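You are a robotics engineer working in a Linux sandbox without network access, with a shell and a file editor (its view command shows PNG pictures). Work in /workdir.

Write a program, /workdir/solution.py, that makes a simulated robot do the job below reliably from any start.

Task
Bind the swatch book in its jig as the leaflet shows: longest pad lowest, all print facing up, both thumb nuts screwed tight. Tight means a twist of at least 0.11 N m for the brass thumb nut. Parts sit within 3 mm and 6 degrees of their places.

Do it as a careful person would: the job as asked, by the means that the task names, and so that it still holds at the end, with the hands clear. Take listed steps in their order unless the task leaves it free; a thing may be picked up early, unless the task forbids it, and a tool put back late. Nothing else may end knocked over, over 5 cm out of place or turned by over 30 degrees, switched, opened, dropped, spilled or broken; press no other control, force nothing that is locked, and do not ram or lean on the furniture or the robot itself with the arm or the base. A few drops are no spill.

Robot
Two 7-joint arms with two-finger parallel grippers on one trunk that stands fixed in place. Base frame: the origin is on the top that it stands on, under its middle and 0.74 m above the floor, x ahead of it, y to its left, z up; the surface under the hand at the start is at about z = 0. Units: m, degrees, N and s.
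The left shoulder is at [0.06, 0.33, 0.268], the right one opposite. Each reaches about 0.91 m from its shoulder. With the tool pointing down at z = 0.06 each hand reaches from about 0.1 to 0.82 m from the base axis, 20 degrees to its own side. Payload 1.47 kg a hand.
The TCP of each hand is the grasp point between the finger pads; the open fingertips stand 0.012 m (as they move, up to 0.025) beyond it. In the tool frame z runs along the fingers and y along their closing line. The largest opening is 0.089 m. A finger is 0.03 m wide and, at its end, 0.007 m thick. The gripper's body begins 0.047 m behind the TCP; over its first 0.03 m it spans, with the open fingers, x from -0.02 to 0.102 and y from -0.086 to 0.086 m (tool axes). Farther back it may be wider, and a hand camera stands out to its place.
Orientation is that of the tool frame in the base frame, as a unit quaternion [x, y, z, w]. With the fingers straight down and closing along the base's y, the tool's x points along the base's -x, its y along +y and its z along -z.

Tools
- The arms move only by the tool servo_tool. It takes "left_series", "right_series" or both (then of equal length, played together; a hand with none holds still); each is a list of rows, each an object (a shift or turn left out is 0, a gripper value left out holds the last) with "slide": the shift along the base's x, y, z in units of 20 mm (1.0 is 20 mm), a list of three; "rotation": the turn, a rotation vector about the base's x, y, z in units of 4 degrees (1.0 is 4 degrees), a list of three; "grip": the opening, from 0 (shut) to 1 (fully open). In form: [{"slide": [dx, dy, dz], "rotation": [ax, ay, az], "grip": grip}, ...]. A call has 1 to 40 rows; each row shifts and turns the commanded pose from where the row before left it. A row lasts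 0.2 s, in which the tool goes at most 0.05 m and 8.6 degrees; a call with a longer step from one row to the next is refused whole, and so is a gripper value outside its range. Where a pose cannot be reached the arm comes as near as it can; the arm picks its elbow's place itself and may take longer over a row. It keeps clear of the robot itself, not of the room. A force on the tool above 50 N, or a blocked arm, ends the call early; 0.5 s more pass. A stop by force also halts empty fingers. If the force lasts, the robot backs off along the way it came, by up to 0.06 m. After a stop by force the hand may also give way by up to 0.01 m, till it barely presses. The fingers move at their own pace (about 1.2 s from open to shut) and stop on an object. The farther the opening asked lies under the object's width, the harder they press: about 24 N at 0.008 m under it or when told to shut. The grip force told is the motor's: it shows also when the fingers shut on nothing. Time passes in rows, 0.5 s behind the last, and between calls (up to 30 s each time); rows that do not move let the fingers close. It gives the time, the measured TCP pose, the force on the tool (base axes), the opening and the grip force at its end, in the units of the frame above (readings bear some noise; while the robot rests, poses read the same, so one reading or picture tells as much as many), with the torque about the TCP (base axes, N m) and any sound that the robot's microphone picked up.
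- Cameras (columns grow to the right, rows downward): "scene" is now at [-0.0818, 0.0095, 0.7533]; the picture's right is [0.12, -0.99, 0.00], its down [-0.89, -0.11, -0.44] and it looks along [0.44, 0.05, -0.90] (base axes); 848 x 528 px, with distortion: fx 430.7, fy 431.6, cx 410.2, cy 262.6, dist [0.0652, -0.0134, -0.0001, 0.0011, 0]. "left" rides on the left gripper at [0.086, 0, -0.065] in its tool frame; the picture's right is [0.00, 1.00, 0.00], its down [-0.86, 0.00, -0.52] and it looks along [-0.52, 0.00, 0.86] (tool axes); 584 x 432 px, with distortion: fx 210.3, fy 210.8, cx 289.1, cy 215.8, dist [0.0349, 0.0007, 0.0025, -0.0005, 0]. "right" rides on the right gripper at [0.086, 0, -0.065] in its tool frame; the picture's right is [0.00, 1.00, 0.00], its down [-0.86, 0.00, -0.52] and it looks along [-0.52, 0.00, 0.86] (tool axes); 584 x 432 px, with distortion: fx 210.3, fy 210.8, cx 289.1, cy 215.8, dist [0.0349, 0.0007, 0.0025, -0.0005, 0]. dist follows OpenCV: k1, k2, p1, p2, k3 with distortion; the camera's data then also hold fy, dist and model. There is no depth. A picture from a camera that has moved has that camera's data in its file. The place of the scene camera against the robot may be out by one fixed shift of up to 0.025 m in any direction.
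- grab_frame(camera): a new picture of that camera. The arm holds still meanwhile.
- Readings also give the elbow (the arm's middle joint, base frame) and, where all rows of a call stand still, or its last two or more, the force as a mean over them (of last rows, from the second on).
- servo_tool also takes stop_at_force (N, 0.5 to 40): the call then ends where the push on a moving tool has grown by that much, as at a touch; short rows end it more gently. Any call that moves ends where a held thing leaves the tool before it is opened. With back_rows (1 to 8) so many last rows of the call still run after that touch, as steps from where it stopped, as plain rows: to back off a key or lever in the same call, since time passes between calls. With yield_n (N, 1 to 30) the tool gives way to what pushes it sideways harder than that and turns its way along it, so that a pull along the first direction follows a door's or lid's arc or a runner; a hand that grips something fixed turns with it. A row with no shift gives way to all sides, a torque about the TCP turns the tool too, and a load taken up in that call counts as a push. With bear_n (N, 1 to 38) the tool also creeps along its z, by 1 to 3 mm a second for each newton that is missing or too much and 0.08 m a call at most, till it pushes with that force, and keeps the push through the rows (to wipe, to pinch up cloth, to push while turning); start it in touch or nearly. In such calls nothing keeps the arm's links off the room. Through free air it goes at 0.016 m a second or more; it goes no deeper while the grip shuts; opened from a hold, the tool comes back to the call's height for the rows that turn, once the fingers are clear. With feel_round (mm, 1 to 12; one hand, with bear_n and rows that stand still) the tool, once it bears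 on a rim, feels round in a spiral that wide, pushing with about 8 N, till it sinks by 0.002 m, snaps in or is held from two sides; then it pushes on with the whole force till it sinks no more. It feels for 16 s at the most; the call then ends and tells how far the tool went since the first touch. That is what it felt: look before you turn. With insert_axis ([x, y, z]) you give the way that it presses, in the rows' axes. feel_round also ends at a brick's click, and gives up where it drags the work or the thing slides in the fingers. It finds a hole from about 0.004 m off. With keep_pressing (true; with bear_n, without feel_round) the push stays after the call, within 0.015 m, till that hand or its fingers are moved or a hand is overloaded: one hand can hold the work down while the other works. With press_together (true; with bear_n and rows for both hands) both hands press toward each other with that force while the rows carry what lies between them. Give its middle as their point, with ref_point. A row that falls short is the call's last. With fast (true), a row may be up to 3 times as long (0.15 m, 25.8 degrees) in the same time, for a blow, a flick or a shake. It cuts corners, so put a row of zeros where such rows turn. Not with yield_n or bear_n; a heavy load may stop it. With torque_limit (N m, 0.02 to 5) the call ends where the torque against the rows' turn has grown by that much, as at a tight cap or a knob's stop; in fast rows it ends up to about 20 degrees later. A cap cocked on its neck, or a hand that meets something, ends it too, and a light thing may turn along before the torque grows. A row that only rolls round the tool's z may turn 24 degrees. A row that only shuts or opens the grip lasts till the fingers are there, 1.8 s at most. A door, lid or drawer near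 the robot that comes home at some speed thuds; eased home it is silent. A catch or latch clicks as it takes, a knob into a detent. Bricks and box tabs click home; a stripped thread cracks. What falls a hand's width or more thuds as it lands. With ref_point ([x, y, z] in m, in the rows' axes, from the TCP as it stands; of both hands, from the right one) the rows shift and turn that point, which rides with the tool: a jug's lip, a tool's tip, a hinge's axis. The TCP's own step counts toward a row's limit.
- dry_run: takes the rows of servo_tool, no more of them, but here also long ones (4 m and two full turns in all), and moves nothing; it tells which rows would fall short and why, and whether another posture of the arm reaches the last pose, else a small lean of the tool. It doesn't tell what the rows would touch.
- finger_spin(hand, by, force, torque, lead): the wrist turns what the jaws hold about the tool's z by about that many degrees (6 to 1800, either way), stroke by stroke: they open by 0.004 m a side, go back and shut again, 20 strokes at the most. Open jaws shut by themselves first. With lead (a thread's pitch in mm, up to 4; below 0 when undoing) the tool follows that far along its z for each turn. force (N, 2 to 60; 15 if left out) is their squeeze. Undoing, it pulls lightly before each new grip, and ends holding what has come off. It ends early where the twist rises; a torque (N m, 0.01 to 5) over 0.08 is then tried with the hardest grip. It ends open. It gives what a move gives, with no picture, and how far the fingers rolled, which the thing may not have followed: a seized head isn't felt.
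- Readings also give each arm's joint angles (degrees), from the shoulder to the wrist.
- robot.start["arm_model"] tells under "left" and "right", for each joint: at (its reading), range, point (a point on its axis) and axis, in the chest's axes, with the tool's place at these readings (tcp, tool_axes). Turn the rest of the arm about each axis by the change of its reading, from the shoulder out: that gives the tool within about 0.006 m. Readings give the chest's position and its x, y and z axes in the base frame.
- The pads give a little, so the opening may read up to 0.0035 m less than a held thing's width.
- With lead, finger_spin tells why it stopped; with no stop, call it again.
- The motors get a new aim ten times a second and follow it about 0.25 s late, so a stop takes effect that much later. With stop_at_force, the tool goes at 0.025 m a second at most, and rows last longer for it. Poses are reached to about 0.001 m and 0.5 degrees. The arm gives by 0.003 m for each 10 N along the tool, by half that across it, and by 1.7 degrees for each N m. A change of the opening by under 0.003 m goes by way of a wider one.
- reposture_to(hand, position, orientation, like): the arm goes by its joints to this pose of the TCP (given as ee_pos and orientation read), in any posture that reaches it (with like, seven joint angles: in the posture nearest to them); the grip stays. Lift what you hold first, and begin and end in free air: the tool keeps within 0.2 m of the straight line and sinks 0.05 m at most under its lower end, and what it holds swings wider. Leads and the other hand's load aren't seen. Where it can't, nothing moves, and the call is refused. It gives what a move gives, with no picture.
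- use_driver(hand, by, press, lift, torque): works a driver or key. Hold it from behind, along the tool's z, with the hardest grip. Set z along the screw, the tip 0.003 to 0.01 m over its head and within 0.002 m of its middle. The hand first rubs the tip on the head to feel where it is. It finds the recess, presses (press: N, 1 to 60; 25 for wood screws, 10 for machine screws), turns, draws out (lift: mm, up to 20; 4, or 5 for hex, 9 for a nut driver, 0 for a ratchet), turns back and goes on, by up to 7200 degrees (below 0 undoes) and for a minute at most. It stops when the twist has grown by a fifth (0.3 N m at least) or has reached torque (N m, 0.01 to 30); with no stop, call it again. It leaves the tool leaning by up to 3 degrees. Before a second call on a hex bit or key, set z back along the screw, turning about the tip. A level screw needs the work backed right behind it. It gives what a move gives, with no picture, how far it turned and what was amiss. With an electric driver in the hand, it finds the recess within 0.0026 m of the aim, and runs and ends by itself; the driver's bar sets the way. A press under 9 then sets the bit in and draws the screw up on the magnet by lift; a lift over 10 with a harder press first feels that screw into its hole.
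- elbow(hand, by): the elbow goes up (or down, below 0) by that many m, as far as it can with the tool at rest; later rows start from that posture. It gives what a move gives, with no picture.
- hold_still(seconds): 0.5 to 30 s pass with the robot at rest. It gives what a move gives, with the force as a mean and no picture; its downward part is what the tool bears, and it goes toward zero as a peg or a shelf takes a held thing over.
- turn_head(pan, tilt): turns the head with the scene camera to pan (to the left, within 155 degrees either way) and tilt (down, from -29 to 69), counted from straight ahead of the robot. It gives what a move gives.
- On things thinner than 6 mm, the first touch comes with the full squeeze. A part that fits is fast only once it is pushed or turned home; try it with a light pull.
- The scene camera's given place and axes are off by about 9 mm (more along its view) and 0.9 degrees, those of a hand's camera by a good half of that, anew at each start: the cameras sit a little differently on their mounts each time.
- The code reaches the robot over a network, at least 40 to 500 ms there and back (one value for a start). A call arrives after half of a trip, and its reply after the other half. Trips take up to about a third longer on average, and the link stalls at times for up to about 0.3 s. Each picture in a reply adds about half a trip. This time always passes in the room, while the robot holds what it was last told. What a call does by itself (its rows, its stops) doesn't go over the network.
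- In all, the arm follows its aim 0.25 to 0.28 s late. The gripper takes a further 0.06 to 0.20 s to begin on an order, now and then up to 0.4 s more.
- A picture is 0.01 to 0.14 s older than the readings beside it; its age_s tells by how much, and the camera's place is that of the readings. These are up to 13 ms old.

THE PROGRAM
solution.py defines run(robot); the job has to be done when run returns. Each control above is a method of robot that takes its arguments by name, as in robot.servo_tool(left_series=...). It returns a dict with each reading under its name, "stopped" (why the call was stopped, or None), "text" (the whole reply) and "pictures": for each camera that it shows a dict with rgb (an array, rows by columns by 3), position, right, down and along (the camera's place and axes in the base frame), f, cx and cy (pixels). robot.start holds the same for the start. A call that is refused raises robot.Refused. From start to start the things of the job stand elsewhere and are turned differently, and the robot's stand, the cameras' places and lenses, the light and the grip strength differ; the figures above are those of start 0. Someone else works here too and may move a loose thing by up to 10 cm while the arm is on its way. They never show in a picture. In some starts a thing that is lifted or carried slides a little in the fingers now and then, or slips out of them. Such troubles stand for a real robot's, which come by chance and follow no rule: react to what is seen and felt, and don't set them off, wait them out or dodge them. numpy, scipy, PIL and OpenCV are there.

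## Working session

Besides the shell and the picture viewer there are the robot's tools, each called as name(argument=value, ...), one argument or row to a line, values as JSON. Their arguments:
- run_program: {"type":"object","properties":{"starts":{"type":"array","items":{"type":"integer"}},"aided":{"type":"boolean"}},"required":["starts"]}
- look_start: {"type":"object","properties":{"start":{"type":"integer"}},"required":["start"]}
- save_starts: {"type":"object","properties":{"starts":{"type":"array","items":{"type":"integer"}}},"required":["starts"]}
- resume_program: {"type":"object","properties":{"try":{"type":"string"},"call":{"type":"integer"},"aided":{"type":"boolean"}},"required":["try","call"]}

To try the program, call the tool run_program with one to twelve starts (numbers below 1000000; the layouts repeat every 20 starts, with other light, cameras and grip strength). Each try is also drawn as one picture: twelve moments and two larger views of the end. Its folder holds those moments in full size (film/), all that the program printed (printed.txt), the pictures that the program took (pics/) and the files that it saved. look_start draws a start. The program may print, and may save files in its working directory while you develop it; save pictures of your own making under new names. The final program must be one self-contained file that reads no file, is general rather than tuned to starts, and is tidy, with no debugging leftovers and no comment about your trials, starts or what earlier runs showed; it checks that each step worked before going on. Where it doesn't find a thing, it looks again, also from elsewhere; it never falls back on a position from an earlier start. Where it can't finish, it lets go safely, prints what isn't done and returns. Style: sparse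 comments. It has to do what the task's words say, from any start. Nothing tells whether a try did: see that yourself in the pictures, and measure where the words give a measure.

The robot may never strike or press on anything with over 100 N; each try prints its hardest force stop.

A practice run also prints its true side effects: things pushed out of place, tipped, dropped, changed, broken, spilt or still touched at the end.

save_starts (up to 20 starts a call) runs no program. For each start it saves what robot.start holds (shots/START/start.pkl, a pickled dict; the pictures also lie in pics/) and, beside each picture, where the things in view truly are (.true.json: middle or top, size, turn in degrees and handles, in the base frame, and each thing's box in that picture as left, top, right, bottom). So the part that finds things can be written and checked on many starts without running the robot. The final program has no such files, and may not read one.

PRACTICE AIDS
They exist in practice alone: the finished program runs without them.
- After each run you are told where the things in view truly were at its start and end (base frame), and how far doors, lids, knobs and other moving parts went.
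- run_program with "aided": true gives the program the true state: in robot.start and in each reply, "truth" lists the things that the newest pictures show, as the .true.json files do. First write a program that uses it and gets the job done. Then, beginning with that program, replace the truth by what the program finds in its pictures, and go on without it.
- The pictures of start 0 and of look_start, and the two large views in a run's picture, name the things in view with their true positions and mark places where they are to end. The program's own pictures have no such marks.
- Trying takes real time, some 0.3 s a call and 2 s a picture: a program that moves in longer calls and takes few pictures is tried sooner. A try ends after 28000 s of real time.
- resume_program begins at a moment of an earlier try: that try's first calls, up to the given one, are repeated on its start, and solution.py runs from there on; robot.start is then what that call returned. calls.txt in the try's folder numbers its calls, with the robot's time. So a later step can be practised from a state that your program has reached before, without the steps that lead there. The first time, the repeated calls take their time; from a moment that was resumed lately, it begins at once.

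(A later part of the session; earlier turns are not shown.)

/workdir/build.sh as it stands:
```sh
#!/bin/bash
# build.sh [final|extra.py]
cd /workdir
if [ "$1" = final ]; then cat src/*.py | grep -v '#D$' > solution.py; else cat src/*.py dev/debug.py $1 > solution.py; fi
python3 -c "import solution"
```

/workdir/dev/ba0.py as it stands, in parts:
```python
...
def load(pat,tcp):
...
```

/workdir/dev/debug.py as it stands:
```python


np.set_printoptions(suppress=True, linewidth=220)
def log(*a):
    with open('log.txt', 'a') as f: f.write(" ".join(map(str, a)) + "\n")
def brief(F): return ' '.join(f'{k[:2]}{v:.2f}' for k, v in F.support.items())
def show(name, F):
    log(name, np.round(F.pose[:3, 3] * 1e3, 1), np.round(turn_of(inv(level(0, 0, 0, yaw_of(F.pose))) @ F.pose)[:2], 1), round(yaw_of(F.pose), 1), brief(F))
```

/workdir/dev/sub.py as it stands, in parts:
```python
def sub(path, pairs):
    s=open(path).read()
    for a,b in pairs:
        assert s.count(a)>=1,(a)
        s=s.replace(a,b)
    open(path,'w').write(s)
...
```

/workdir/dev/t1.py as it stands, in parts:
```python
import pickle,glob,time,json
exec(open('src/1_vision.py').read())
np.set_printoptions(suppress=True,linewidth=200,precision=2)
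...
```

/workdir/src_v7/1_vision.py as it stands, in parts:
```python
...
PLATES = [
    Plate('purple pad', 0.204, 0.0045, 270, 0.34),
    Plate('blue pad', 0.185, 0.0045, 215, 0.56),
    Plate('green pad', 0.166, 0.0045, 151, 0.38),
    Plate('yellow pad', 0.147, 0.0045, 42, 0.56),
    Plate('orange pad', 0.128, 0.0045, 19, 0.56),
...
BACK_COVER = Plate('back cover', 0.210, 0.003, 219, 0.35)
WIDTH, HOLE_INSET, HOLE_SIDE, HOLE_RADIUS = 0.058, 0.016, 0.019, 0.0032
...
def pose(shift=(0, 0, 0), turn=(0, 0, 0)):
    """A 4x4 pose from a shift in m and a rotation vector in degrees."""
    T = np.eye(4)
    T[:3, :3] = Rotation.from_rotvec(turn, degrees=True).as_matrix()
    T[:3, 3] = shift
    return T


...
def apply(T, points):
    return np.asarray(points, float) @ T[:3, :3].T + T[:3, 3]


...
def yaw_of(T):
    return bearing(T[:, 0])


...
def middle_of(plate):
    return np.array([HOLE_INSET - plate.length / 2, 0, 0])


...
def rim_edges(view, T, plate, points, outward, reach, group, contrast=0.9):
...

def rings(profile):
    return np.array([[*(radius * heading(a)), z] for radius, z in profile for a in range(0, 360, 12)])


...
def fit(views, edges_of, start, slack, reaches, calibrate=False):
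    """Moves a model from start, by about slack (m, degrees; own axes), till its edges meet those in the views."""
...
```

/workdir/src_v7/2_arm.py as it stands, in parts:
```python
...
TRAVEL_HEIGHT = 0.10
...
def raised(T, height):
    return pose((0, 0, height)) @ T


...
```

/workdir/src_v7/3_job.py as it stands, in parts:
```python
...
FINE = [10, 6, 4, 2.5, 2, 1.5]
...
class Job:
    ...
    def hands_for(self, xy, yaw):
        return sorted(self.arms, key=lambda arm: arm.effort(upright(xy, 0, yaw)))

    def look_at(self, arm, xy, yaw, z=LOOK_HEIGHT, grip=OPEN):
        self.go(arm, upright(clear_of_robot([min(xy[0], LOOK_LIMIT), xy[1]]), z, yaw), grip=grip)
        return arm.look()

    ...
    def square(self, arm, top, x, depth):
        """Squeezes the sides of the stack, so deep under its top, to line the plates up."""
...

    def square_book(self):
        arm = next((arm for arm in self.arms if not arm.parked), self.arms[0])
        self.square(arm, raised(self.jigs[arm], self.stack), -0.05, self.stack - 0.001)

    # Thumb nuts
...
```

run_program(
  starts=[82,83,84,87,88,89,90,91,92,93,94,95],
)

```text
start 82: the program ran to its end; ended at 863 s after 370 calls; force stops 0; side effects: none; picture: runs/060_start82/film.png
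truly, at the start (base frame, m): purple card pad middle [0.355, -0.357, 0.014], turned -119.0 degrees; blue card pad middle [0.453, 0.114, 0.014], turned -118.0 degrees; green card pad middle [0.295, 0.199, 0.014], turned -118.0 degrees; yellow card pad middle [0.433, -0.401, 0.014], turned -119.0 degrees; orange card pad middle [0.374, 0.156, 0.014], turned -118.0 degrees; pink card pad middle [0.276, -0.313, 0.014], turned -119.0 degrees; front cover middle [0.46, -0.109, 0.014], turned -60.0 degrees; brass thumb nut middle [0.186, 0.012, 0.007], turned -76.0 degrees; brass thumb nut middle [0.152, -0.099, 0.007], turned 150.0 degrees; card rest middle [0.374, 0.156, 0.006], turned -118.0 degrees; cover rest middle [0.46, -0.109, 0.006], turned -60.0 degrees; back cover middle [0.31, -0.08, 0.028], turned -90.0 degrees; card rest middle [0.355, -0.357, 0.006], turned -119.0 degrees; leaflet middle [0.662, -0.17, 0.133], turned -89.0 degrees; cover board carton middle [0.7, 0.36, 0.045], turned -88.0 degrees
truly, at the end (base frame, m): purple card pad middle [0.312, -0.077, 0.013], turned -90.0 degrees; blue card pad middle [0.312, -0.067, 0.018], turned -89.0 degrees; green card pad middle [0.312, -0.058, 0.022], turned -89.0 degrees; yellow card pad middle [0.312, -0.048, 0.027], turned -89.0 degrees; orange card pad middle [0.312, -0.039, 0.031], turned -89.0 degrees; pink card pad middle [0.311, -0.029, 0.036], turned -89.0 degrees; front cover middle [0.311, -0.019, 0.039], turned -89.0 degrees; brass thumb nut middle [0.329, 0.009, 0.047], turned 77.0 degrees; brass thumb nut middle [0.291, 0.009, 0.047], turned -12.0 degrees; card rest middle [0.355, -0.357, 0.006], turned -119.0 degrees
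Setback: the purple pad slipped out of the fingers
Setback: the thumb nut slipped out of the fingers
The swatch book is bound and both thumb nuts are tight.

start 83: the program ran to its end; ended at 814 s after 322 calls; force stops 0; side effects: none; picture: runs/060_start83/film.png
truly, at the start (base frame, m): purple card pad middle [0.245, -0.181, 0.014], turned -89.0 degrees; blue card pad middle [0.376, 0.302, 0.014], turned -93.0 degrees; green card pad middle [0.196, 0.31, 0.014], turned -93.0 degrees; yellow card pad middle [0.335, -0.18, 0.014], turned -89.0 degrees; orange card pad middle [0.286, 0.306, 0.014], turned -93.0 degrees; pink card pad middle [0.155, -0.181, 0.014], turned -89.0 degrees; front cover middle [0.467, -0.009, 0.014], turned -64.0 degrees; brass thumb nut middle [0.438, 0.091, 0.007], turned -78.0 degrees; brass thumb nut middle [0.502, 0.128, 0.007], turned -31.0 degrees; cover rest middle [0.467, -0.009, 0.006], turned -64.0 degrees; card rest middle [0.286, 0.306, 0.006], turned -93.0 degrees; back cover middle [0.31, 0.07, 0.028], turned -90.0 degrees; leaflet middle [0.668, 0.147, 0.133], turned -90.0 degrees; card rest middle [0.245, -0.181, 0.006], turned -89.0 degrees; cover board carton middle [0.7, 0.51, 0.045], turned -88.0 degrees; binding post carton middle [0.68, -0.36, 0.025], turned -95.0 degrees
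truly, at the end (base frame, m): purple card pad middle [0.311, 0.074, 0.013], turned -90.0 degrees; blue card pad middle [0.31, 0.083, 0.018], turned -90.0 degrees; green card pad middle [0.31, 0.093, 0.022], turned -90.0 degrees; yellow card pad middle [0.31, 0.102, 0.027], turned -90.0 degrees; orange card pad middle [0.31, 0.111, 0.031], turned -90.0 degrees; pink card pad middle [0.31, 0.12, 0.036], turned -90.0 degrees; front cover middle [0.31, 0.13, 0.039], turned -90.0 degrees; brass thumb nut middle [0.329, 0.159, 0.047], turned 106.0 degrees; brass thumb nut middle [0.291, 0.159, 0.047], turned -173.0 degrees
The swatch book is bound and both thumb nuts are tight.

start 84: the program ran to its end; ended at 896 s after 335 calls; force stops 0; side effects: none; picture: runs/060_start84/film.png
truly, at the start (base frame, m): purple card pad middle [0.419, -0.298, 0.014], turned -77.0 degrees; blue card pad middle [0.365, 0.282, 0.014], turned -118.0 degrees; green card pad middle [0.206, 0.367, 0.014], turned -118.0 degrees; yellow card pad middle [0.507, -0.278, 0.014], turned -77.0 degrees; orange card pad middle [0.285, 0.325, 0.014], turned -118.0 degrees; pink card pad middle [0.332, -0.318, 0.014], turned -77.0 degrees; front cover middle [0.439, -0.03, 0.014], turned -111.0 degrees; brass thumb nut middle [0.512, -0.004, 0.007], turned 134.0 degrees; brass thumb nut middle [0.499, 0.123, 0.007], turned -41.0 degrees; cover rest middle [0.439, -0.03, 0.006], turned -111.0 degrees; leaflet middle [0.655, 0.034, 0.133], turned -90.0 degrees; card rest middle [0.285, 0.325, 0.006], turned -118.0 degrees; back cover middle [0.31, 0.02, 0.028], turned -90.0 degrees; card rest middle [0.419, -0.298, 0.006], turned -77.0 degrees; cover board carton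 middle [0.7, 0.46, 0.045], turned -88.0 degrees
truly, at the end (base frame, m): purple card pad middle [0.31, 0.023, 0.013], turned -90.0 degrees; blue card pad middle [0.31, 0.033, 0.018], turned -90.0 degrees; green card pad middle [0.31, 0.042, 0.022], turned -90.0 degrees; yellow card pad middle [0.31, 0.052, 0.027], turned -90.0 degrees; orange card pad middle [0.31, 0.061, 0.031], turned -90.0 degrees; pink card pad middle [0.31, 0.07, 0.036], turned -90.0 degrees; front cover middle [0.31, 0.08, 0.039], turned -90.0 degrees; brass thumb nut middle [0.29, 0.109, 0.047], turned -3.0 degrees; brass thumb nut middle [0.328, 0.109, 0.047], turned -180.0 degrees
The swatch book is bound and both thumb nuts are tight.

start 87: the program ran to its end; ended at 839 s after 329 calls; force stops 0; side effects: none; picture: runs/060_start87/film.png
truly, at the start (base frame, m): purple card pad middle [0.273, -0.289, 0.014], turned -107.0 degrees; blue card pad middle [0.402, 0.21, 0.014], turned -113.0 degrees; green card pad middle [0.237, 0.282, 0.014], turned -113.0 degrees; yellow card pad middle [0.36, -0.315, 0.014], turned -107.0 degrees; orange card pad middle [0.319, 0.246, 0.014], turned -113.0 degrees; pink card pad middle [0.187, -0.264, 0.014], turned -107.0 degrees; front cover middle [0.423, -0.081, 0.014], turned -78.0 degrees; brass thumb nut middle [0.484, 0.38, 0.007], turned 174.0 degrees; brass thumb nut middle [0.224, 0.052, 0.007], turned 54.0 degrees; card rest middle [0.319, 0.246, 0.006], turned -113.0 degrees; cover rest middle [0.423, -0.081, 0.006], turned -78.0 degrees; back cover middle [0.31, -0.03, 0.028], turned -90.0 degrees; leaflet middle [0.608, -0.034, 0.133], turned -90.0 degrees; card rest middle [0.273, -0.289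, 0.006], turned -107.0 degrees; cover board carton middle [0.7, 0.41, 0.045], turned -88.0 degrees
truly, at the end (base frame, m): purple card pad middle [0.311, -0.027, 0.013], turned -89.0 degrees; blue card pad middle [0.311, -0.018, 0.018], turned -89.0 degrees; green card pad middle [0.31, -0.008, 0.022], turned -89.0 degrees; yellow card pad middle [0.31, 0.001, 0.027], turned -89.0 degrees; orange card pad middle [0.31, 0.011, 0.031], turned -90.0 degrees; pink card pad middle [0.309, 0.02, 0.036], turned -89.0 degrees; front cover middle [0.309, 0.03, 0.039], turned -89.0 degrees; brass thumb nut middle [0.329, 0.059, 0.047], turned 118.0 degrees; brass thumb nut middle [0.291, 0.059, 0.047], turned 94.0 degrees
The swatch book is bound and both thumb nuts are tight.

start 88: the program ran to its end; ended at 786 s after 294 calls; force stops 0; side effects: none; picture: runs/060_start88/film.png
truly, at the start (base frame, m): purple card pad middle [0.305, -0.317, 0.014], turned -117.0 degrees; blue card pad middle [0.414, 0.283, 0.014], turned -93.0 degrees; green card pad middle [0.235, 0.292, 0.014], turned -93.0 degrees; yellow card pad middle [0.385, -0.358, 0.014], turned -117.0 degrees; orange card pad middle [0.324, 0.288, 0.014], turned -93.0 degrees; pink card pad middle [0.226, -0.276, 0.014], turned -117.0 degrees; front cover middle [0.44, -0.012, 0.014], turned -96.0 degrees; brass thumb nut middle [0.21, -0.129, 0.007], turned -4.0 degrees; brass thumb nut middle [0.172, -0.124, 0.007], turned -32.0 degrees; card rest middle [0.324, 0.288, 0.006], turned -93.0 degrees; leaflet middle [0.614, 0.04, 0.133], turned -93.0 degrees; back cover middle [0.31, -0.03, 0.028], turned -90.0 degrees; card rest middle [0.305, -0.317, 0.006],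 turned -117.0 degrees; cover rest middle [0.44, -0.012, 0.006], turned -96.0 degrees; cover board carton middle [0.7, 0.41, 0.045], turned -88.0 degrees
truly, at the end (base frame, m): purple card pad middle [0.311, -0.028, 0.013], turned -90.0 degrees; blue card pad middle [0.311, -0.018, 0.018], turned -90.0 degrees; green card pad middle [0.311, -0.009, 0.022], turned -90.0 degrees; yellow card pad middle [0.311, 0.001, 0.027], turned -90.0 degrees; orange card pad middle [0.311, 0.011, 0.031], turned -90.0 degrees; pink card pad middle [0.311, 0.021, 0.036], turned -90.0 degrees; front cover middle [0.31, 0.03, 0.039], turned -90.0 degrees; brass thumb nut middle [0.329, 0.059, 0.047], turned 66.0 degrees; brass thumb nut middle [0.291, 0.059, 0.047], turned 52.0 degrees
The swatch book is bound and both thumb nuts are tight.

start 89: the program ran to its end; ended at 826 s after 339 calls; force stops 0; side effects: none; picture: runs/060_start89/film.png
truly, at the start (base frame, m): purple card pad middle [0.309, -0.459, 0.014], turned -106.0 degrees; blue card pad middle [0.269, 0.086, 0.014], turned -110.0 degrees; green card pad middle [0.099, 0.148, 0.014], turned -110.0 degrees; yellow card pad middle [0.395, -0.484, 0.014], turned -106.0 degrees; orange card pad middle [0.184, 0.117, 0.014], turned -110.0 degrees; pink card pad middle [0.222, -0.434, 0.014], turned -106.0 degrees; front cover middle [0.425, -0.269, 0.014], turned -68.0 degrees; brass thumb nut middle [0.168, -0.167, 0.007], turned -80.0 degrees; brass thumb nut middle [0.366, 0.141, 0.007], turned 113.0 degrees; cover rest middle [0.425, -0.269, 0.006], turned -68.0 degrees; leaflet middle [0.606, -0.231, 0.133], turned -86.0 degrees; card rest middle [0.309, -0.459, 0.006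], turned -106.0 degrees; back cover middle [0.26, -0.18, 0.028], turned -90.0 degrees; cover board carton middle [0.65, 0.26, 0.045], turned -88.0 degrees; card rest middle [0.184, 0.117, 0.006], turned -110.0 degrees; binding post carton middle [0.63, -0.61, 0.025], turned -95.0 degrees
truly, at the end (base frame, m): purple card pad middle [0.26, -0.176, 0.013], turned -89.0 degrees; blue card pad middle [0.26, -0.167, 0.018], turned -89.0 degrees; green card pad middle [0.26, -0.158, 0.022], turned -89.0 degrees; yellow card pad middle [0.26, -0.148, 0.027], turned -89.0 degrees; orange card pad middle [0.26, -0.138, 0.031], turned -89.0 degrees; pink card pad middle [0.26, -0.129, 0.036], turned -89.0 degrees; front cover middle [0.26, -0.119, 0.039], turned -89.0 degrees; brass thumb nut middle [0.278, -0.09, 0.047], turned -39.0 degrees; brass thumb nut middle [0.24, -0.09, 0.047], turned 123.0 degrees; card rest middle [0.309, -0.459, 0.006], turned -106.0 degrees
The swatch book is bound and both thumb nuts are tight.

start 90: the program ran to its end; ended at 846 s after 337 calls; force stops 0; side effects: none; picture: runs/060_start90/film.png
truly, at the start (base frame, m): purple card pad middle [0.4, -0.249, 0.014], turned -78.0 degrees; blue card pad middle [0.488, 0.321, 0.014], turned -82.0 degrees; green card pad middle [0.309, 0.297, 0.014], turned -82.0 degrees; yellow card pad middle [0.488, -0.231, 0.014], turned -78.0 degrees; orange card pad middle [0.398, 0.309, 0.014], turned -82.0 degrees; pink card pad middle [0.311, -0.267, 0.014], turned -78.0 degrees; front cover middle [0.47, 0.058, 0.014], turned -62.0 degrees; brass thumb nut middle [0.392, 0.142, 0.007], turned -52.0 degrees; brass thumb nut middle [0.163, 0.086, 0.007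], turned 93.0 degrees; card rest middle [0.398, 0.309, 0.006], turned -82.0 degrees; back cover middle [0.31, 0.02, 0.028], turned -90.0 degrees; cover rest middle [0.47, 0.058, 0.006], turned -62.0 degrees; leaflet middle [0.669, -0.094, 0.133], turned -89.0 degrees; card rest middle [0.4, -0.249, 0.006], turned -78.0 degrees
truly, at the end (base frame, m): purple card pad middle [0.31, 0.023, 0.013], turned -90.0 degrees; blue card pad middle [0.31, 0.032, 0.018], turned -90.0 degrees; green card pad middle [0.31, 0.042, 0.022], turned -90.0 degrees; yellow card pad middle [0.31, 0.051, 0.027], turned -90.0 degrees; orange card pad middle [0.31, 0.061, 0.031], turned -90.0 degrees; pink card pad middle [0.31, 0.07, 0.036], turned -90.0 degrees; front cover middle [0.31, 0.08, 0.039], turned -90.0 degrees; brass thumb nut middle [0.291, 0.109, 0.047], turned 174.0 degrees; brass thumb nut middle [0.329, 0.109, 0.047], turned 103.0 degrees
Setback: the green pad slipped out of the fingers
Setback: the thumb nut has moved
The swatch book is bound and both thumb nuts are tight.

start 91: the program ran to its end; ended at 794 s after 311 calls; force stops 0; side effects: none; picture: runs/060_start91/film.png
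truly, at the start (base frame, m): purple card pad middle [0.357, -0.217, 0.014], turned -77.0 degrees; blue card pad middle [0.541, 0.353, 0.014], turned -106.0 degrees; green card pad middle [0.368, 0.404, 0.014], turned -106.0 degrees; yellow card pad middle [0.445, -0.197, 0.014], turned -77.0 degrees; orange card pad middle [0.454, 0.379, 0.014], turned -106.0 degrees; pink card pad middle [0.27, -0.238, 0.014], turned -77.0 degrees; front cover middle [0.426, 0.081, 0.014], turned -67.0 degrees; brass thumb nut middle [0.218, -0.037, 0.007], turned -77.0 degrees; brass thumb nut middle [0.474, 0.181, 0.007], turned 14.0 degrees; card rest middle [0.454, 0.379, 0.006], turned -106.0 degrees; cover rest middle [0.426, 0.081, 0.006], turned -67.0 degrees; back cover middle [0.31, 0.07, 0.028], turned -90.0 degrees; card rest middle [0.357, -0.217, 0.006], turned -77.0 degrees; leaflet middle [0.662, -0.014, 0.133], turned -88.0 degrees; cover board carton middle [0.7, 0.51, 0.045], turned -88.0 degrees
truly, at the end (base frame, m): purple card pad middle [0.311, 0.073, 0.013], turned -90.0 degrees; blue card pad middle [0.311, 0.083, 0.018], turned -90.0 degrees; green card pad middle [0.311, 0.092, 0.022], turned -90.0 degrees; yellow card pad middle [0.311, 0.101, 0.027], turned -90.0 degrees; orange card pad middle [0.311, 0.111, 0.031], turned -90.0 degrees; pink card pad middle [0.311, 0.12, 0.036], turned -90.0 degrees; front cover middle [0.311, 0.13, 0.039], turned -90.0 degrees; brass thumb nut middle [0.292, 0.159, 0.047], turned -37.0 degrees; brass thumb nut middle [0.33, 0.159, 0.047], turned -156.0 degrees
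The swatch book is bound and both thumb nuts are tight.

start 92: the program ran to its end; ended at 850 s after 355 calls; force stops 0; side effects: none; picture: runs/060_start92/film.png
truly, at the start (base frame, m): purple card pad middle [0.326, -0.351, 0.014], turned -103.0 degrees; blue card pad middle [0.435, 0.281, 0.014], turned -109.0 degrees; green card pad middle [0.264, 0.339, 0.014], turned -109.0 degrees; yellow card pad middle [0.414, -0.371, 0.014], turned -103.0 degrees; orange card pad middle [0.35, 0.31, 0.014], turned -109.0 degrees; pink card pad middle [0.238, -0.331, 0.014], turned -103.0 degrees; front cover middle [0.465, -0.044, 0.014], turned -96.0 degrees; brass thumb nut middle [0.168, -0.007, 0.007], turned 71.0 degrees; brass thumb nut middle [0.393, -0.042, 0.007], turned -22.0 degrees; leaflet middle [0.63, -0.09, 0.133], turned -93.0 degrees; cover rest middle [0.465, -0.044, 0.006], turned -96.0 degrees; card rest middle [0.35, 0.31, 0.006], turned -109.0 degrees; back cover middle [0.31, -0.03, 0.028], turned -90.0 degrees; card rest middle [0.326, -0.351, 0.006], turned -103.0 degrees; cover board carton middle [0.7, 0.41, 0.045], turned -88.0 degrees
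truly, at the end (base frame, m): purple card pad middle [0.309, -0.026, 0.013], turned -90.0 degrees; blue card pad middle [0.309, -0.017, 0.018], turned -90.0 degrees; green card pad middle [0.309, -0.007, 0.022], turned -90.0 degrees; yellow card pad middle [0.309, 0.001, 0.027], turned -90.0 degrees; orange card pad middle [0.309, 0.011, 0.031], turned -90.0 degrees; pink card pad middle [0.309, 0.021, 0.036], turned -90.0 degrees; front cover middle [0.309, 0.03, 0.039], turned -90.0 degrees; brass thumb nut middle [0.328, 0.059, 0.047], turned 141.0 degrees; brass thumb nut middle [0.29, 0.059, 0.047], turned -136.0 degrees; card rest middle [0.326, -0.351, 0.006], turned -103.0 degrees
Setback: the yellow pad slipped out of the fingers
The swatch book is bound and both thumb nuts are tight.

start 93: the program ran to its end; ended at 824 s after 360 calls; force stops 0; side effects: none; picture: runs/060_start93/film.png
truly, at the start (base frame, m): purple card pad middle [0.245, -0.466, 0.014], turned -83.0 degrees; blue card pad middle [0.414, 0.188, 0.014], turned -82.0 degrees; green card pad middle [0.236, 0.163, 0.014], turned -82.0 degrees; yellow card pad middle [0.335, -0.455, 0.014], turned -83.0 degrees; orange card pad middle [0.325, 0.176, 0.014], turned -82.0 degrees; front cover middle [0.433, -0.161, 0.014], turned -71.0 degrees; brass thumb nut middle [0.355, -0.299, 0.007], turned -139.0 degrees; brass thumb nut middle [0.5, -0.033, 0.007], turned 61.0 degrees; cover rest middle [0.433, -0.161, 0.006], turned -71.0 degrees; back cover middle [0.31, -0.13, 0.028], turned -90.0 degrees; card rest middle [0.325, 0.176, 0.006], turned -82.0 degrees; card rest middle [0.245, -0.466, 0.006], turned -83.0 degrees; leaflet middle [0.664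, -0.048, 0.133], turned -92.0 degrees
truly, at the end (base frame, m): purple card pad middle [0.309, -0.127, 0.013], turned -90.0 degrees; blue card pad middle [0.309, -0.117, 0.018], turned -91.0 degrees; green card pad middle [0.31, -0.108, 0.022], turned -90.0 degrees; yellow card pad middle [0.309, -0.098, 0.027], turned -91.0 degrees; orange card pad middle [0.31, -0.088, 0.031], turned -91.0 degrees; pink card pad middle [0.31, -0.079, 0.036], turned -91.0 degrees; front cover middle [0.31, -0.069, 0.039], turned -90.0 degrees; brass thumb nut middle [0.329, -0.04, 0.047], turned 176.0 degrees; brass thumb nut middle [0.291, -0.041, 0.047], turned 28.0 degrees; card rest middle [0.245, -0.466, 0.006], turned -83.0 degrees
Setback: the thumb nut has moved
Setback: the thumb nut slipped out of the fingers
The swatch book is bound and both thumb nuts are tight.

start 94: the program ran to its end; ended at 792 s after 332 calls; force stops 0; side effects: none; picture: runs/060_start94/film.png
truly, at the start (base frame, m): purple card pad middle [0.233, -0.542, 0.014], turned -118.0 degrees; blue card pad middle [0.36, 0.033, 0.014], turned -112.0 degrees; green card pad middle [0.193, 0.1, 0.014], turned -112.0 degrees; yellow card pad middle [0.312, -0.585, 0.014], turned -118.0 degrees; orange card pad middle [0.276, 0.066, 0.014], turned -112.0 degrees; pink card pad middle [0.154, -0.5, 0.014], turned -118.0 degrees; front cover middle [0.471, -0.26, 0.014], turned -91.0 degrees; brass thumb nut middle [0.457, -0.173, 0.007], turned -98.0 degrees; brass thumb nut middle [0.389, -0.155, 0.007], turned 131.0 degrees; leaflet middle [0.636, -0.261, 0.133], turned -91.0 degrees; cover rest middle [0.471, -0.26, 0.006], turned -91.0 degrees; back cover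 middle [0.31, -0.23, 0.028], turned -90.0 degrees; card rest middle [0.276, 0.066, 0.006], turned -112.0 degrees; card rest middle [0.233, -0.542, 0.006], turned -118.0 degrees; cover board carton middle [0.7, 0.21, 0.045], turned -88.0 degrees
truly, at the end (base frame, m): purple card pad middle [0.313, -0.227, 0.013], turned -89.0 degrees; blue card pad middle [0.312, -0.217, 0.018], turned -89.0 degrees; green card pad middle [0.312, -0.208, 0.022], turned -88.0 degrees; yellow card pad middle [0.312, -0.198, 0.027], turned -88.0 degrees; orange card pad middle [0.311, -0.189, 0.031], turned -88.0 degrees; pink card pad middle [0.311, -0.179, 0.036], turned -88.0 degrees; front cover middle [0.311, -0.17, 0.039], turned -88.0 degrees; brass thumb nut middle [0.291, -0.141, 0.047], turned -130.0 degrees; brass thumb nut middle [0.329, -0.141, 0.047], turned 31.0 degrees; card rest middle [0.233, -0.542, 0.006], turned -118.0 degrees
Setback: the pink pad slipped out of the fingers
Setback: the thumb nut has moved
The swatch book is bound and both thumb nuts are tight.

start 95: the program ran to its end; ended at 804 s after 329 calls; force stops 0; side effects: none; picture: runs/060_start95/film.png
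truly, at the start (base frame, m): purple card pad middle [0.255, -0.207, 0.014], turned -69.0 degrees; blue card pad middle [0.44, 0.38, 0.014], turned -85.0 degrees; green card pad middle [0.261, 0.364, 0.014], turned -85.0 degrees; yellow card pad middle [0.339, -0.174, 0.014], turned -69.0 degrees; orange card pad middle [0.35, 0.372, 0.014], turned -85.0 degrees; pink card pad middle [0.171, -0.24, 0.014], turned -69.0 degrees; front cover middle [0.376, 0.103, 0.014], turned -94.0 degrees; brass thumb nut middle [0.334, 0.221, 0.007], turned 179.0 degrees; brass thumb nut middle [0.18, 0.193, 0.007], turned 109.0 degrees; leaflet middle [0.603, 0.047, 0.133], turned -94.0 degrees; card rest middle [0.35, 0.372, 0.006], turned -85.0 degrees; cover board carton middle [0.65, 0.51, 0.045], turned -88.0 degrees; cover rest middle [0.376, 0.103, 0.006], turned -94.0 degrees; back cover middle [0.26, 0.07, 0.028], turned -90.0 degrees; card rest middle [0.255, -0.207, 0.006], turned -69.0 degrees
truly, at the end (base frame, m): purple card pad middle [0.259, 0.073, 0.013], turned -91.0 degrees; blue card pad middle [0.26, 0.083, 0.018], turned -91.0 degrees; green card pad middle [0.26, 0.093, 0.022], turned -90.0 degrees; yellow card pad middle [0.26, 0.102, 0.027], turned -90.0 degrees; orange card pad middle [0.26, 0.111, 0.031], turned -90.0 degrees; pink card pad middle [0.26, 0.121, 0.036], turned -90.0 degrees; front cover middle [0.26, 0.13, 0.039], turned -90.0 degrees; brass thumb nut middle [0.279, 0.159, 0.047], turned 156.0 degrees; brass thumb nut middle [0.241, 0.159, 0.047], turned -123.0 degrees; card rest middle [0.35, 0.372, 0.006], turned -85.0 degrees
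The swatch book is bound and both thumb nuts are tight.
```

```bash
cd /workdir && python3 - <<'E'
import sys; sys.path.insert(0,'dev')
from sub import *
sub('src/1_vision.py',[("""def rings(profile):""","""def tail_edges(view, T, plate, reach):
    \"\"\"The sides of a pad's far end, which the next pad leaves uncovered.\"\"\"
    places = product(HOLE_INSET - plate.length + np.linspace(0.002, 0.014, 12), (-WIDTH / 2, WIDTH / 2), [0])
    points = np.array(list(places))
    return rim_edges(view, T, plate, points, np.sign(points) * [0, 1, 0], reach, 'side')


def rings(profile):""")])
sub('src/3_job.py',[("""    def square_book(self):
        arm = next((arm for arm in self.arms if not arm.parked), self.arms[0])
        self.square(arm, raised(self.jigs[arm], self.stack), -0.05, self.stack - 0.001)
""","""    def tail_offset(self, arm):
        \"\"\"How far the far end of the longest pad lies to one side.\"\"\"
        plate = PLATES[0]
        place, tail = raised(self.jigs[arm], plate.thickness), [HOLE_INSET - plate.length, 0, 0]
        view = self.look_at(arm, apply(place, tail), yaw_of(place), TRAVEL_HEIGHT)
        found = fit([view], lambda view, T, reach: tail_edges(view, T, plate, reach), place,
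                    [1e-5, 1e-5, 1e-5, 0.01, 0.01, 2], FINE)
        log('  tail', arm.side, np.round(apply(inv(place) @ found.pose, tail)[1] * 1e3, 2), brief(found))  #D
        return apply(inv(place) @ found.pose, tail)[1] * (found.support.get('side', 0) > 0.4)

    def square_book(self):
        \"\"\"Lines up the whole stack, then the long pads once more, where the hand's own error turns them less.\"\"\"
        arm = self.hands_for(apply(self.jig, middle_of(BACK_COVER))[:2], yaw_of(self.jig))[0]
        top, depth = raised(self.jigs[arm], self.stack), self.stack - 0.001
        self.square(arm, top, -0.05, depth)
        for _ in range(3):
            self.square(arm, top, -0.125, depth)
            offset = self.tail_offset(arm)
            if abs(offset) < 0.002:
                break
            top = top @ pose((0, -0.5 * offset, 0))
""")])
E
cat > dev/skew.py <<'E'

def _truth(job, what):
    r = job.robot.grab_frame(camera='scene')
    job.n = getattr(job, 'n', 0) + 1
    t = r.get('truth') or []
    if job.n == 1: log('TRUTHFORM', str(t)[:500])
    log('TRUTH', what, [(x['name'][:4], round(x['middle'][0] * 1e3, 1), [v for k, v in x.items() if k.startswith('turn')]) for x in t if 'pad' in x['name'] or 'back' in x['name']])
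def _hand(job, arm, what):
    job.tail_offset(arm)
    r = job.robot.grab_frame(camera=arm.side)
    t = r.get('truth') or []
    if isinstance(t, dict): t = t.get(arm.side) or sum((v for v in t.values() if isinstance(v, list)), [])
    try: log('TRUTH', what, [(x['name'][:4], round(x['middle'][0] * 1e3, 1), *[v for k, v in x.items() if k.startswith('turn')]) for x in t if x['name'][:4] in ('purp', 'gree', 'back')])
    except Exception: log('TRUTHFORM', str(t)[:600])
_sq = Job.square
def _square(self, arm, top, x, depth):
    if depth > 0.02 and x == -0.05: _hand(self, arm, 'before')
    _sq(self, arm, top, x, depth)
    if depth > 0.02: _hand(self, arm, f'after {x}')
Job.square = _square
_t = Job.tighten
def _tighten(self, side):
    _t(self, side)
    if side == -1: _hand(self, self.arms[1], 'end')
Job.tighten = _tighten
E
./build.sh dev/skew.py; python3 -c "
import json;print(str(json.load(open('shots/1014/pics/000_scene.true.json')))[:500])"; ls shots/1014/pics
```

```text
{'time_s': 0.0, 'things': [{'name': 'purple card pad', 'centre': [0.233, -0.542, 0.014], 'size': [0.204, 0.058, 0.004], 'yaw': -118.0, 'tilt': 0, 'foot_top_z': [0.012, 0.017]}, {'name': 'blue card pad', 'centre': [0.36, 0.033, 0.014], 'size': [0.185, 0.058, 0.004], 'yaw': -112.0, 'tilt': 0, 'foot_top_z': [0.012, 0.017], 'box': [260, 246, 346, 272]}, {'name': 'green card pad', 'centre': [0.193, 0.1, 0.014], 'size': [0.166, 0.058, 0.004], 'yaw': -112.0, 'tilt': 0, 'foot_top_z': [0.012, 0.017], 'bo
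000_left.json
000_left.png
000_left.true.json
000_right.json
000_right.png
000_right.true.json
000_scene.json
000_scene.png
000_scene.true.json
```

```bash
cd /workdir && grep -n "truth" dev/chaos.py dev/flank.py | head -5; sed -i "s/x\['middle'\]\[0\]/x['centre'][0]/g; s/k.startswith('turn')/k == 'yaw'/g" dev/skew.py && ./build.sh dev/skew.py
```

```text
dev/chaos.py:3:def truth_of(robot, side, word):
dev/chaos.py:4:    t = robot.grab_frame(camera=side).get('truth') or []
dev/chaos.py:35:        t = truth_of(self.robot, arm.side, plate.name.split()[0])
```

run_program(
  starts=[94,82,76,74],
  aided=true,
)

```text
start 94: the program ran to its end; ended at 779 s after 335 calls; force stops 0; side effects: none; picture: runs/061_start94/film.png
truly, at the start (base frame, m): purple card pad middle [0.233, -0.542, 0.014], turned -118.0 degrees; blue card pad middle [0.36, 0.033, 0.014], turned -112.0 degrees; green card pad middle [0.193, 0.1, 0.014], turned -112.0 degrees; yellow card pad middle [0.312, -0.585, 0.014], turned -118.0 degrees; orange card pad middle [0.276, 0.066, 0.014], turned -112.0 degrees; pink card pad middle [0.154, -0.5, 0.014], turned -118.0 degrees; front cover middle [0.471, -0.26, 0.014], turned -91.0 degrees; brass thumb nut middle [0.457, -0.173, 0.007], turned -98.0 degrees; brass thumb nut middle [0.389, -0.155, 0.007], turned 131.0 degrees; leaflet middle [0.636, -0.261, 0.133], turned -91.0 degrees; cover rest middle [0.471, -0.26, 0.006], turned -91.0 degrees; back cover middle [0.31, -0.23, 0.028], turned -90.0 degrees; card rest middle [0.276, 0.066, 0.006], turned -112.0 degrees; card rest middle [0.233, -0.542, 0.006], turned -118.0 degrees; cover board carton middle [0.7, 0.21, 0.045], turned -88.0 degrees
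truly, at the end (base frame, m): purple card pad middle [0.31, -0.226, 0.013], turned -90.0 degrees; blue card pad middle [0.31, -0.216, 0.018], turned -90.0 degrees; green card pad middle [0.31, -0.207, 0.022], turned -90.0 degrees; yellow card pad middle [0.31, -0.197, 0.027], turned -90.0 degrees; orange card pad middle [0.31, -0.188, 0.031], turned -90.0 degrees; pink card pad middle [0.31, -0.178, 0.036], turned -90.0 degrees; front cover middle [0.31, -0.169, 0.039], turned -90.0 degrees; brass thumb nut middle [0.329, -0.14, 0.047], turned -154.0 degrees; brass thumb nut middle [0.291, -0.141, 0.047], turned 22.0 degrees; card rest middle [0.233, -0.542, 0.006], turned -118.0 degrees
Setback: the purple pad slipped out of the fingers
The swatch book is bound and both thumb nuts are tight.

start 82: the program ran to its end; ended at 978 s after 436 calls; force stops 0; side effects: none; picture: runs/061_start82/film.png
truly, at the start (base frame, m): purple card pad middle [0.355, -0.357, 0.014], turned -119.0 degrees; blue card pad middle [0.453, 0.114, 0.014], turned -118.0 degrees; green card pad middle [0.295, 0.199, 0.014], turned -118.0 degrees; yellow card pad middle [0.433, -0.401, 0.014], turned -119.0 degrees; orange card pad middle [0.374, 0.156, 0.014], turned -118.0 degrees; pink card pad middle [0.276, -0.313, 0.014], turned -119.0 degrees; front cover middle [0.46, -0.109, 0.014], turned -60.0 degrees; brass thumb nut middle [0.186, 0.012, 0.007], turned -76.0 degrees; brass thumb nut middle [0.152, -0.099, 0.007], turned 150.0 degrees; card rest middle [0.374, 0.156, 0.006], turned -118.0 degrees; cover rest middle [0.46, -0.109, 0.006], turned -60.0 degrees; back cover middle [0.31, -0.08, 0.028], turned -90.0 degrees; card rest middle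 [0.355, -0.357, 0.006], turned -119.0 degrees; leaflet middle [0.662, -0.17, 0.133], turned -89.0 degrees; cover board carton middle [0.7, 0.36, 0.045], turned -88.0 degrees
truly, at the end (base frame, m): purple card pad middle [0.311, -0.077, 0.013], turned -89.0 degrees; blue card pad middle [0.311, -0.067, 0.018], turned -89.0 degrees; green card pad middle [0.311, -0.057, 0.022], turned -89.0 degrees; yellow card pad middle [0.31, -0.048, 0.027], turned -89.0 degrees; orange card pad middle [0.31, -0.038, 0.031], turned -89.0 degrees; pink card pad middle [0.31, -0.029, 0.036], turned -89.0 degrees; front cover middle [0.31, -0.019, 0.039], turned -89.0 degrees; brass thumb nut middle [0.328, 0.01, 0.047], turned 67.0 degrees; brass thumb nut middle [0.29, 0.009, 0.047], turned 131.0 degrees; card rest middle [0.355, -0.357, 0.006], turned -119.0 degrees
Setback: the blue pad slipped out of the fingers
Setback: the pink pad slipped out of the fingers
Setback: the thumb nut slipped out of the fingers
The swatch book is bound and both thumb nuts are tight.

start 76: the program ran to its end; ended at 802 s after 342 calls; force stops 0; side effects: none; picture: runs/061_start76/film.png
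truly, at the start (base frame, m): purple card pad middle [0.361, -0.387, 0.014], turned -86.0 degrees; blue card pad middle [0.396, 0.219, 0.014], turned -78.0 degrees; green card pad middle [0.22, 0.181, 0.014], turned -78.0 degrees; yellow card pad middle [0.451, -0.381, 0.014], turned -86.0 degrees; orange card pad middle [0.308, 0.2, 0.014], turned -78.0 degrees; pink card pad middle [0.272, -0.394, 0.014], turned -86.0 degrees; front cover middle [0.442, -0.075, 0.014], turned -118.0 degrees; brass thumb nut middle [0.124, -0.008, 0.007], turned -81.0 degrees; brass thumb nut middle [0.409, -0.2, 0.007], turned 115.0 degrees; leaflet middle [0.63, -0.209, 0.133], turned -85.0 degrees; cover rest middle [0.442, -0.075, 0.006], turned -118.0 degrees; back cover middle [0.31, -0.08, 0.028], turned -90.0 degrees; card rest middle [0.361, -0.387, 0.006], turned -86.0 degrees; card rest middle [0.308, 0.2, 0.006], turned -78.0 degrees
truly, at the end (base frame, m): purple card pad middle [0.311, -0.077, 0.013], turned -90.0 degrees; blue card pad middle [0.311, -0.067, 0.018], turned -90.0 degrees; green card pad middle [0.312, -0.058, 0.022], turned -89.0 degrees; yellow card pad middle [0.311, -0.048, 0.027], turned -89.0 degrees; orange card pad middle [0.311, -0.039, 0.031], turned -89.0 degrees; pink card pad middle [0.311, -0.029, 0.036], turned -89.0 degrees; front cover middle [0.311, -0.02, 0.039], turned -89.0 degrees; brass thumb nut middle [0.291, 0.009, 0.047], turned 69.0 degrees; brass thumb nut middle [0.329, 0.01, 0.047], turned 31.0 degrees; card rest middle [0.361, -0.387, 0.006], turned -86.0 degrees
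Setback: the purple pad is not seated on the stack
Setback: the thumb nut has moved
The swatch book is bound and both thumb nuts are tight.

start 74: the program ran to its end; ended at 781 s after 316 calls; force stops 0; side effects: none; picture: runs/061_start74/film.png
truly, at the start (base frame, m): purple card pad middle [0.233, -0.542, 0.014], turned -118.0 degrees; blue card pad middle [0.36, 0.033, 0.014], turned -112.0 degrees; green card pad middle [0.193, 0.1, 0.014], turned -112.0 degrees; yellow card pad middle [0.312, -0.585, 0.014], turned -118.0 degrees; orange card pad middle [0.276, 0.066, 0.014], turned -112.0 degrees; pink card pad middle [0.154, -0.5, 0.014], turned -118.0 degrees; front cover middle [0.471, -0.26, 0.014], turned -91.0 degrees; brass thumb nut middle [0.457, -0.173, 0.007], turned -98.0 degrees; brass thumb nut middle [0.389, -0.155, 0.007], turned 131.0 degrees; card rest middle [0.276, 0.066, 0.006], turned -112.0 degrees; back cover middle [0.31, -0.23, 0.028], turned -90.0 degrees; cover rest middle [0.471, -0.26, 0.006], turned -91.0 degrees; leaflet middle [0.636, -0.261, 0.133], turned -91.0 degrees; card rest middle [0.233, -0.542, 0.006], turned -118.0 degrees
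truly, at the end (base frame, m): purple card pad middle [0.311, -0.226, 0.013], turned -90.0 degrees; blue card pad middle [0.311, -0.217, 0.018], turned -90.0 degrees; green card pad middle [0.311, -0.208, 0.022], turned -90.0 degrees; yellow card pad middle [0.311, -0.198, 0.027], turned -90.0 degrees; orange card pad middle [0.311, -0.188, 0.031], turned -90.0 degrees; pink card pad middle [0.311, -0.179, 0.036], turned -90.0 degrees; front cover middle [0.311, -0.169, 0.039], turned -90.0 degrees; brass thumb nut middle [0.33, -0.141, 0.047], turned -149.0 degrees; brass thumb nut middle [0.292, -0.141, 0.047], turned 48.0 degrees; card rest middle [0.233, -0.542, 0.006], turned -118.0 degrees
The swatch book is bound and both thumb nuts are tight.
```

```bash
cd /workdir && for d in runs/061_*; do echo == $d; grep -E "^jig |  tail|TRUTH" $d/log.txt | cut -c1-170; done; grep -B22 -A3 "not seated" runs/061_start76/log.txt | cut -c1-150
```

```text
== runs/061_start74
jig right [ 310.6 -141.3   11. ] [0. 0.] 90.1 he0.98 po0.96 si0.97 ta1.00
jig left [ 310.5 -141.6   11. ] [0. 0.] 90.1 he1.00 po0.94 si0.96 ta1.00
  tail right 1.17 si1.00
TRUTH before [('purp', 310.0, -90.0), ('gree', 311.0, -90.0), ('back', 311.0, -90.0)]
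  tail right 0.64 si1.00
TRUTH after -0.05 [('purp', 311.0, -90.0), ('gree', 311.0, -90.0), ('back', 311.0, -90.0)]
  tail right -0.9 si1.00
TRUTH after -0.125 [('purp', 312.0, -90.0), ('gree', 312.0, -90.0), ('back', 311.0, -90.0)]
  tail right -1.08 si1.00
  tail right -0.01 si0.96
TRUTH end [('purp', 311.0, -90.0), ('gree', 311.0, -90.0), ('back', 310.0, -90.0)]
== runs/061_start76
jig right [309.3   9.4  11. ] [0. 0.] 90.1 he1.00 po0.95 si0.97 ta1.00
jig left [309.5   9.9  11. ] [0. 0.] 90.0 he1.00 po0.95 si0.98 ta1.00
  tail right 2.39 si1.00
TRUTH before [('purp', 309.0, -91.0), ('gree', 309.0, -91.0), ('back', 310.0, -90.0)]
  tail right 0.77 si1.00
TRUTH after -0.05 [('purp', 310.0, -90.0), ('gree', 311.0, -90.0), ('back', 310.0, -90.0)]
  tail right 0.21 si1.00
TRUTH after -0.125 [('purp', 311.0, -90.0), ('gree', 311.0, -90.0), ('back', 310.0, -90.0)]
  tail right 0.35 si1.00
  tail right -0.57 si1.00
TRUTH end [('purp', 311.0, -90.0), ('gree', 312.0, -89.0), ('back', 310.0, -90.0)]
== runs/061_start82
jig right [309.4   8.9  11. ] [ 0. -0.] 90.0 he1.00 po0.97 si0.97 ta1.00
jig left [308.9   9.2  11. ] [ 0. -0.] 89.9 he0.93 po0.95 si0.93 ta1.00
  tail right 0.93 si1.00
TRUTH before [('purp', 310.0, -90.0), ('gree', 311.0, -90.0), ('back', 311.0, -90.0)]
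  tail right -1.12 si1.00
TRUTH after -0.05 [('purp', 312.0, -90.0), ('gree', 312.0, -89.0), ('back', 311.0, -90.0)]
  tail right -0.9 si1.00
TRUTH after -0.125 [('purp', 311.0, -90.0), ('gree', 311.0, -90.0), ('back', 311.0, -90.0)]
  tail right -0.93 si1.00
  tail right -1.0 si1.00
TRUTH end [('purp', 311.0, -89.0), ('gree', 311.0, -89.0), ('back', 310.0, -90.0)]
== runs/061_start94
jig right [ 309.4 -141.    11. ] [0. 0.] 90.0 he0.99 po1.00 si0.96 ta1.00
jig left [ 309.3 -140.8   11. ] [0. 0.] 89.9 he1.00 po0.98 si0.96 ta1.00
  tail right 0.6 si1.00
TRUTH before [('purp', 309.0, -90.0), ('gree', 308.0, -91.0), ('back', 310.0, -90.0)]
  tail right -1.03 si1.00
TRUTH after -0.05 [('purp', 311.0, -90.0), ('gree', 311.0, -90.0), ('back', 310.0, -90.0)]
  tail right -0.98 si1.00
TRUTH after -0.125 [('purp', 311.0, -90.0), ('gree', 311.0, -90.0), ('back', 310.0, -90.0)]
  tail right -0.86 si1.00
  tail right -0.69 si1.00
TRUTH end [('purp', 310.0, -90.0), ('gree', 310.0, -90.0), ('back', 310.0, -90.0)]
jig left [309.5   9.9  11. ] [0. 0.] 90.0 he1.00 po0.95 si0.98 ta1.00
  mount [  5.87   1.8  -14.49] [-0.43 -0.31  0.36]
  offset [-0.13  0.1   1.82 -0.25  0.71]
purple pad lap 0 0.79 [ 0.37  -0.386] 94
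  hover1 [ 354.1 -301.    17.1] [-2.5  0. ] 94.4 he1.00 ho1.00 si0.97
   flat [ 354.8 -307.4    4.5] [0. 0.] 94.1 he0.00 ho0.20 si0.30
   flat [ 354.2 -301.    16.5] [-0. -0.] 94.4 he1.00 ho0.97 si0.97
  print 0.172
   flat [ 358.4 -310.1    4.5] [-0.  0.] 94.4 he0.00 ho0.00 si0.50
   flat [ 354.5 -301.    16.5] [-0.  0.] 94.4 he1.00 ho0.97 si0.97
  low [ 354.5 -301.    16.5] [-0.  0.] 94.4 he1.00 ho0.97 si0.97
  grip [ 1.7  2.1 -0.2] 0.0582 [-0.5  0.   0.3]
  held [ -0.1   0.1 -15.8] [-0.7 -0.1  0.1] off [ 2.  -2.7 71.2] he1.00 ho0.93 si1.00 0.0582
  held [ -0.    0.1 -15.8] [-0.8 -0.1  0.1] off [-0.8  0.3 50.8] he0.89 ho0.93 si0.96 0.0582
  down to 1.9 1.9 [0.3 2.8 0. ]
  lowered [-1.1  0.7  6.3] he0.83 ho0.55 si0.96
  release at 2.0 [0.3 2.8 0. ]
  posts [-0.38  0.32] po1.00
  hover1 [ 310.1 -155.    22.3] [-19.8  -0.1] -90.2 he0.39 ho0.38 si0.98
   flat [ 307.5 -152.8   18.4] [ 2.3 12.6] -90.8 he0.67 ho0.00 si0.28
   flat [ 307.6 -153.8   17.4] [ 2.2 12.6] -90.6 he0.67 ho0.00 si0.32
  seat [-164.    -0.9    6.7] [  0.1 -30.9 177. ] he0.39 ho0.38 si0.98
SETBACK the purple pad is not seated on the stack
purple pad lap 0 1 [ 0.309 -0.077] 90
  hover1 [308.6   8.7  15.1] [1.1 0.3] 89.8 he0.78 ho0.80 si1.00
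  posts [0.12 0.12] po1.00
```

```bash
cd /workdir && python3 - <<'E'
import sys; sys.path.insert(0,'dev')
from sub import *
sub('src/3_job.py',[("""        \"\"\"How far the far end of the longest pad lies to one side.\"\"\"
""","""        \"\"\"How far the longest pad's far end lies to one side, if that can be seen.\"\"\"
"""),
("""        return apply(inv(place) @ found.pose, tail)[1] * (found.support.get('side', 0) > 0.4)
""","""        if found.support.get('side', 0) > 0.4:
            return apply(inv(place) @ found.pose, tail)[1]
"""),
("""            if abs(offset) < 0.002:
                break
            top = top @ pose((0, -0.5 * offset, 0))
""","""            if offset is not None and abs(offset) < 0.002:
                return
            top = top @ pose((0, -0.5 * (offset or 0), 0))
        print('The pads may not lie quite straight.')
""")])
E
./build.sh final && grep -nE "log\(|show\(|#D|brief\(|open\(|truth" solution.py; awk 'length>120' solution.py; sed -n '/def tail_offset/,/# Thumb nuts/p' solution.py; rm -rf src_v8; cp -r src src_v8; cp solution.py dev/final_c.py
```

```text
    def tail_offset(self, arm):
        """How far the longest pad's far end lies to one side, if that can be seen."""
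        plate = PLATES[0]
        place, tail = raised(self.jigs[arm], plate.thickness), [HOLE_INSET - plate.length, 0, 0]
        view = self.look_at(arm, apply(place, tail), yaw_of(place), TRAVEL_HEIGHT)
        found = fit([view], lambda view, T, reach: tail_edges(view, T, plate, reach), place,
                    [1e-5, 1e-5, 1e-5, 0.01, 0.01, 2], FINE)
        if found.support.get('side', 0) > 0.4:
            return apply(inv(place) @ found.pose, tail)[1]

    def square_book(self):
        """Lines up the whole stack, then the long pads once more, where the hand's own error turns them less."""
        arm = self.hands_for(apply(self.jig, middle_of(BACK_COVER))[:2], yaw_of(self.jig))[0]
        top, depth = raised(self.jigs[arm], self.stack), self.stack - 0.001
        self.square(arm, top, -0.05, depth)
        for _ in range(3):
            self.square(arm, top, -0.125, depth)
            offset = self.tail_offset(arm)
            if offset is not None and abs(offset) < 0.002:
                return
            top = top @ pose((0, -0.5 * (offset or 0), 0))
        print('The pads may not lie quite straight.')

    # Thumb nuts
```

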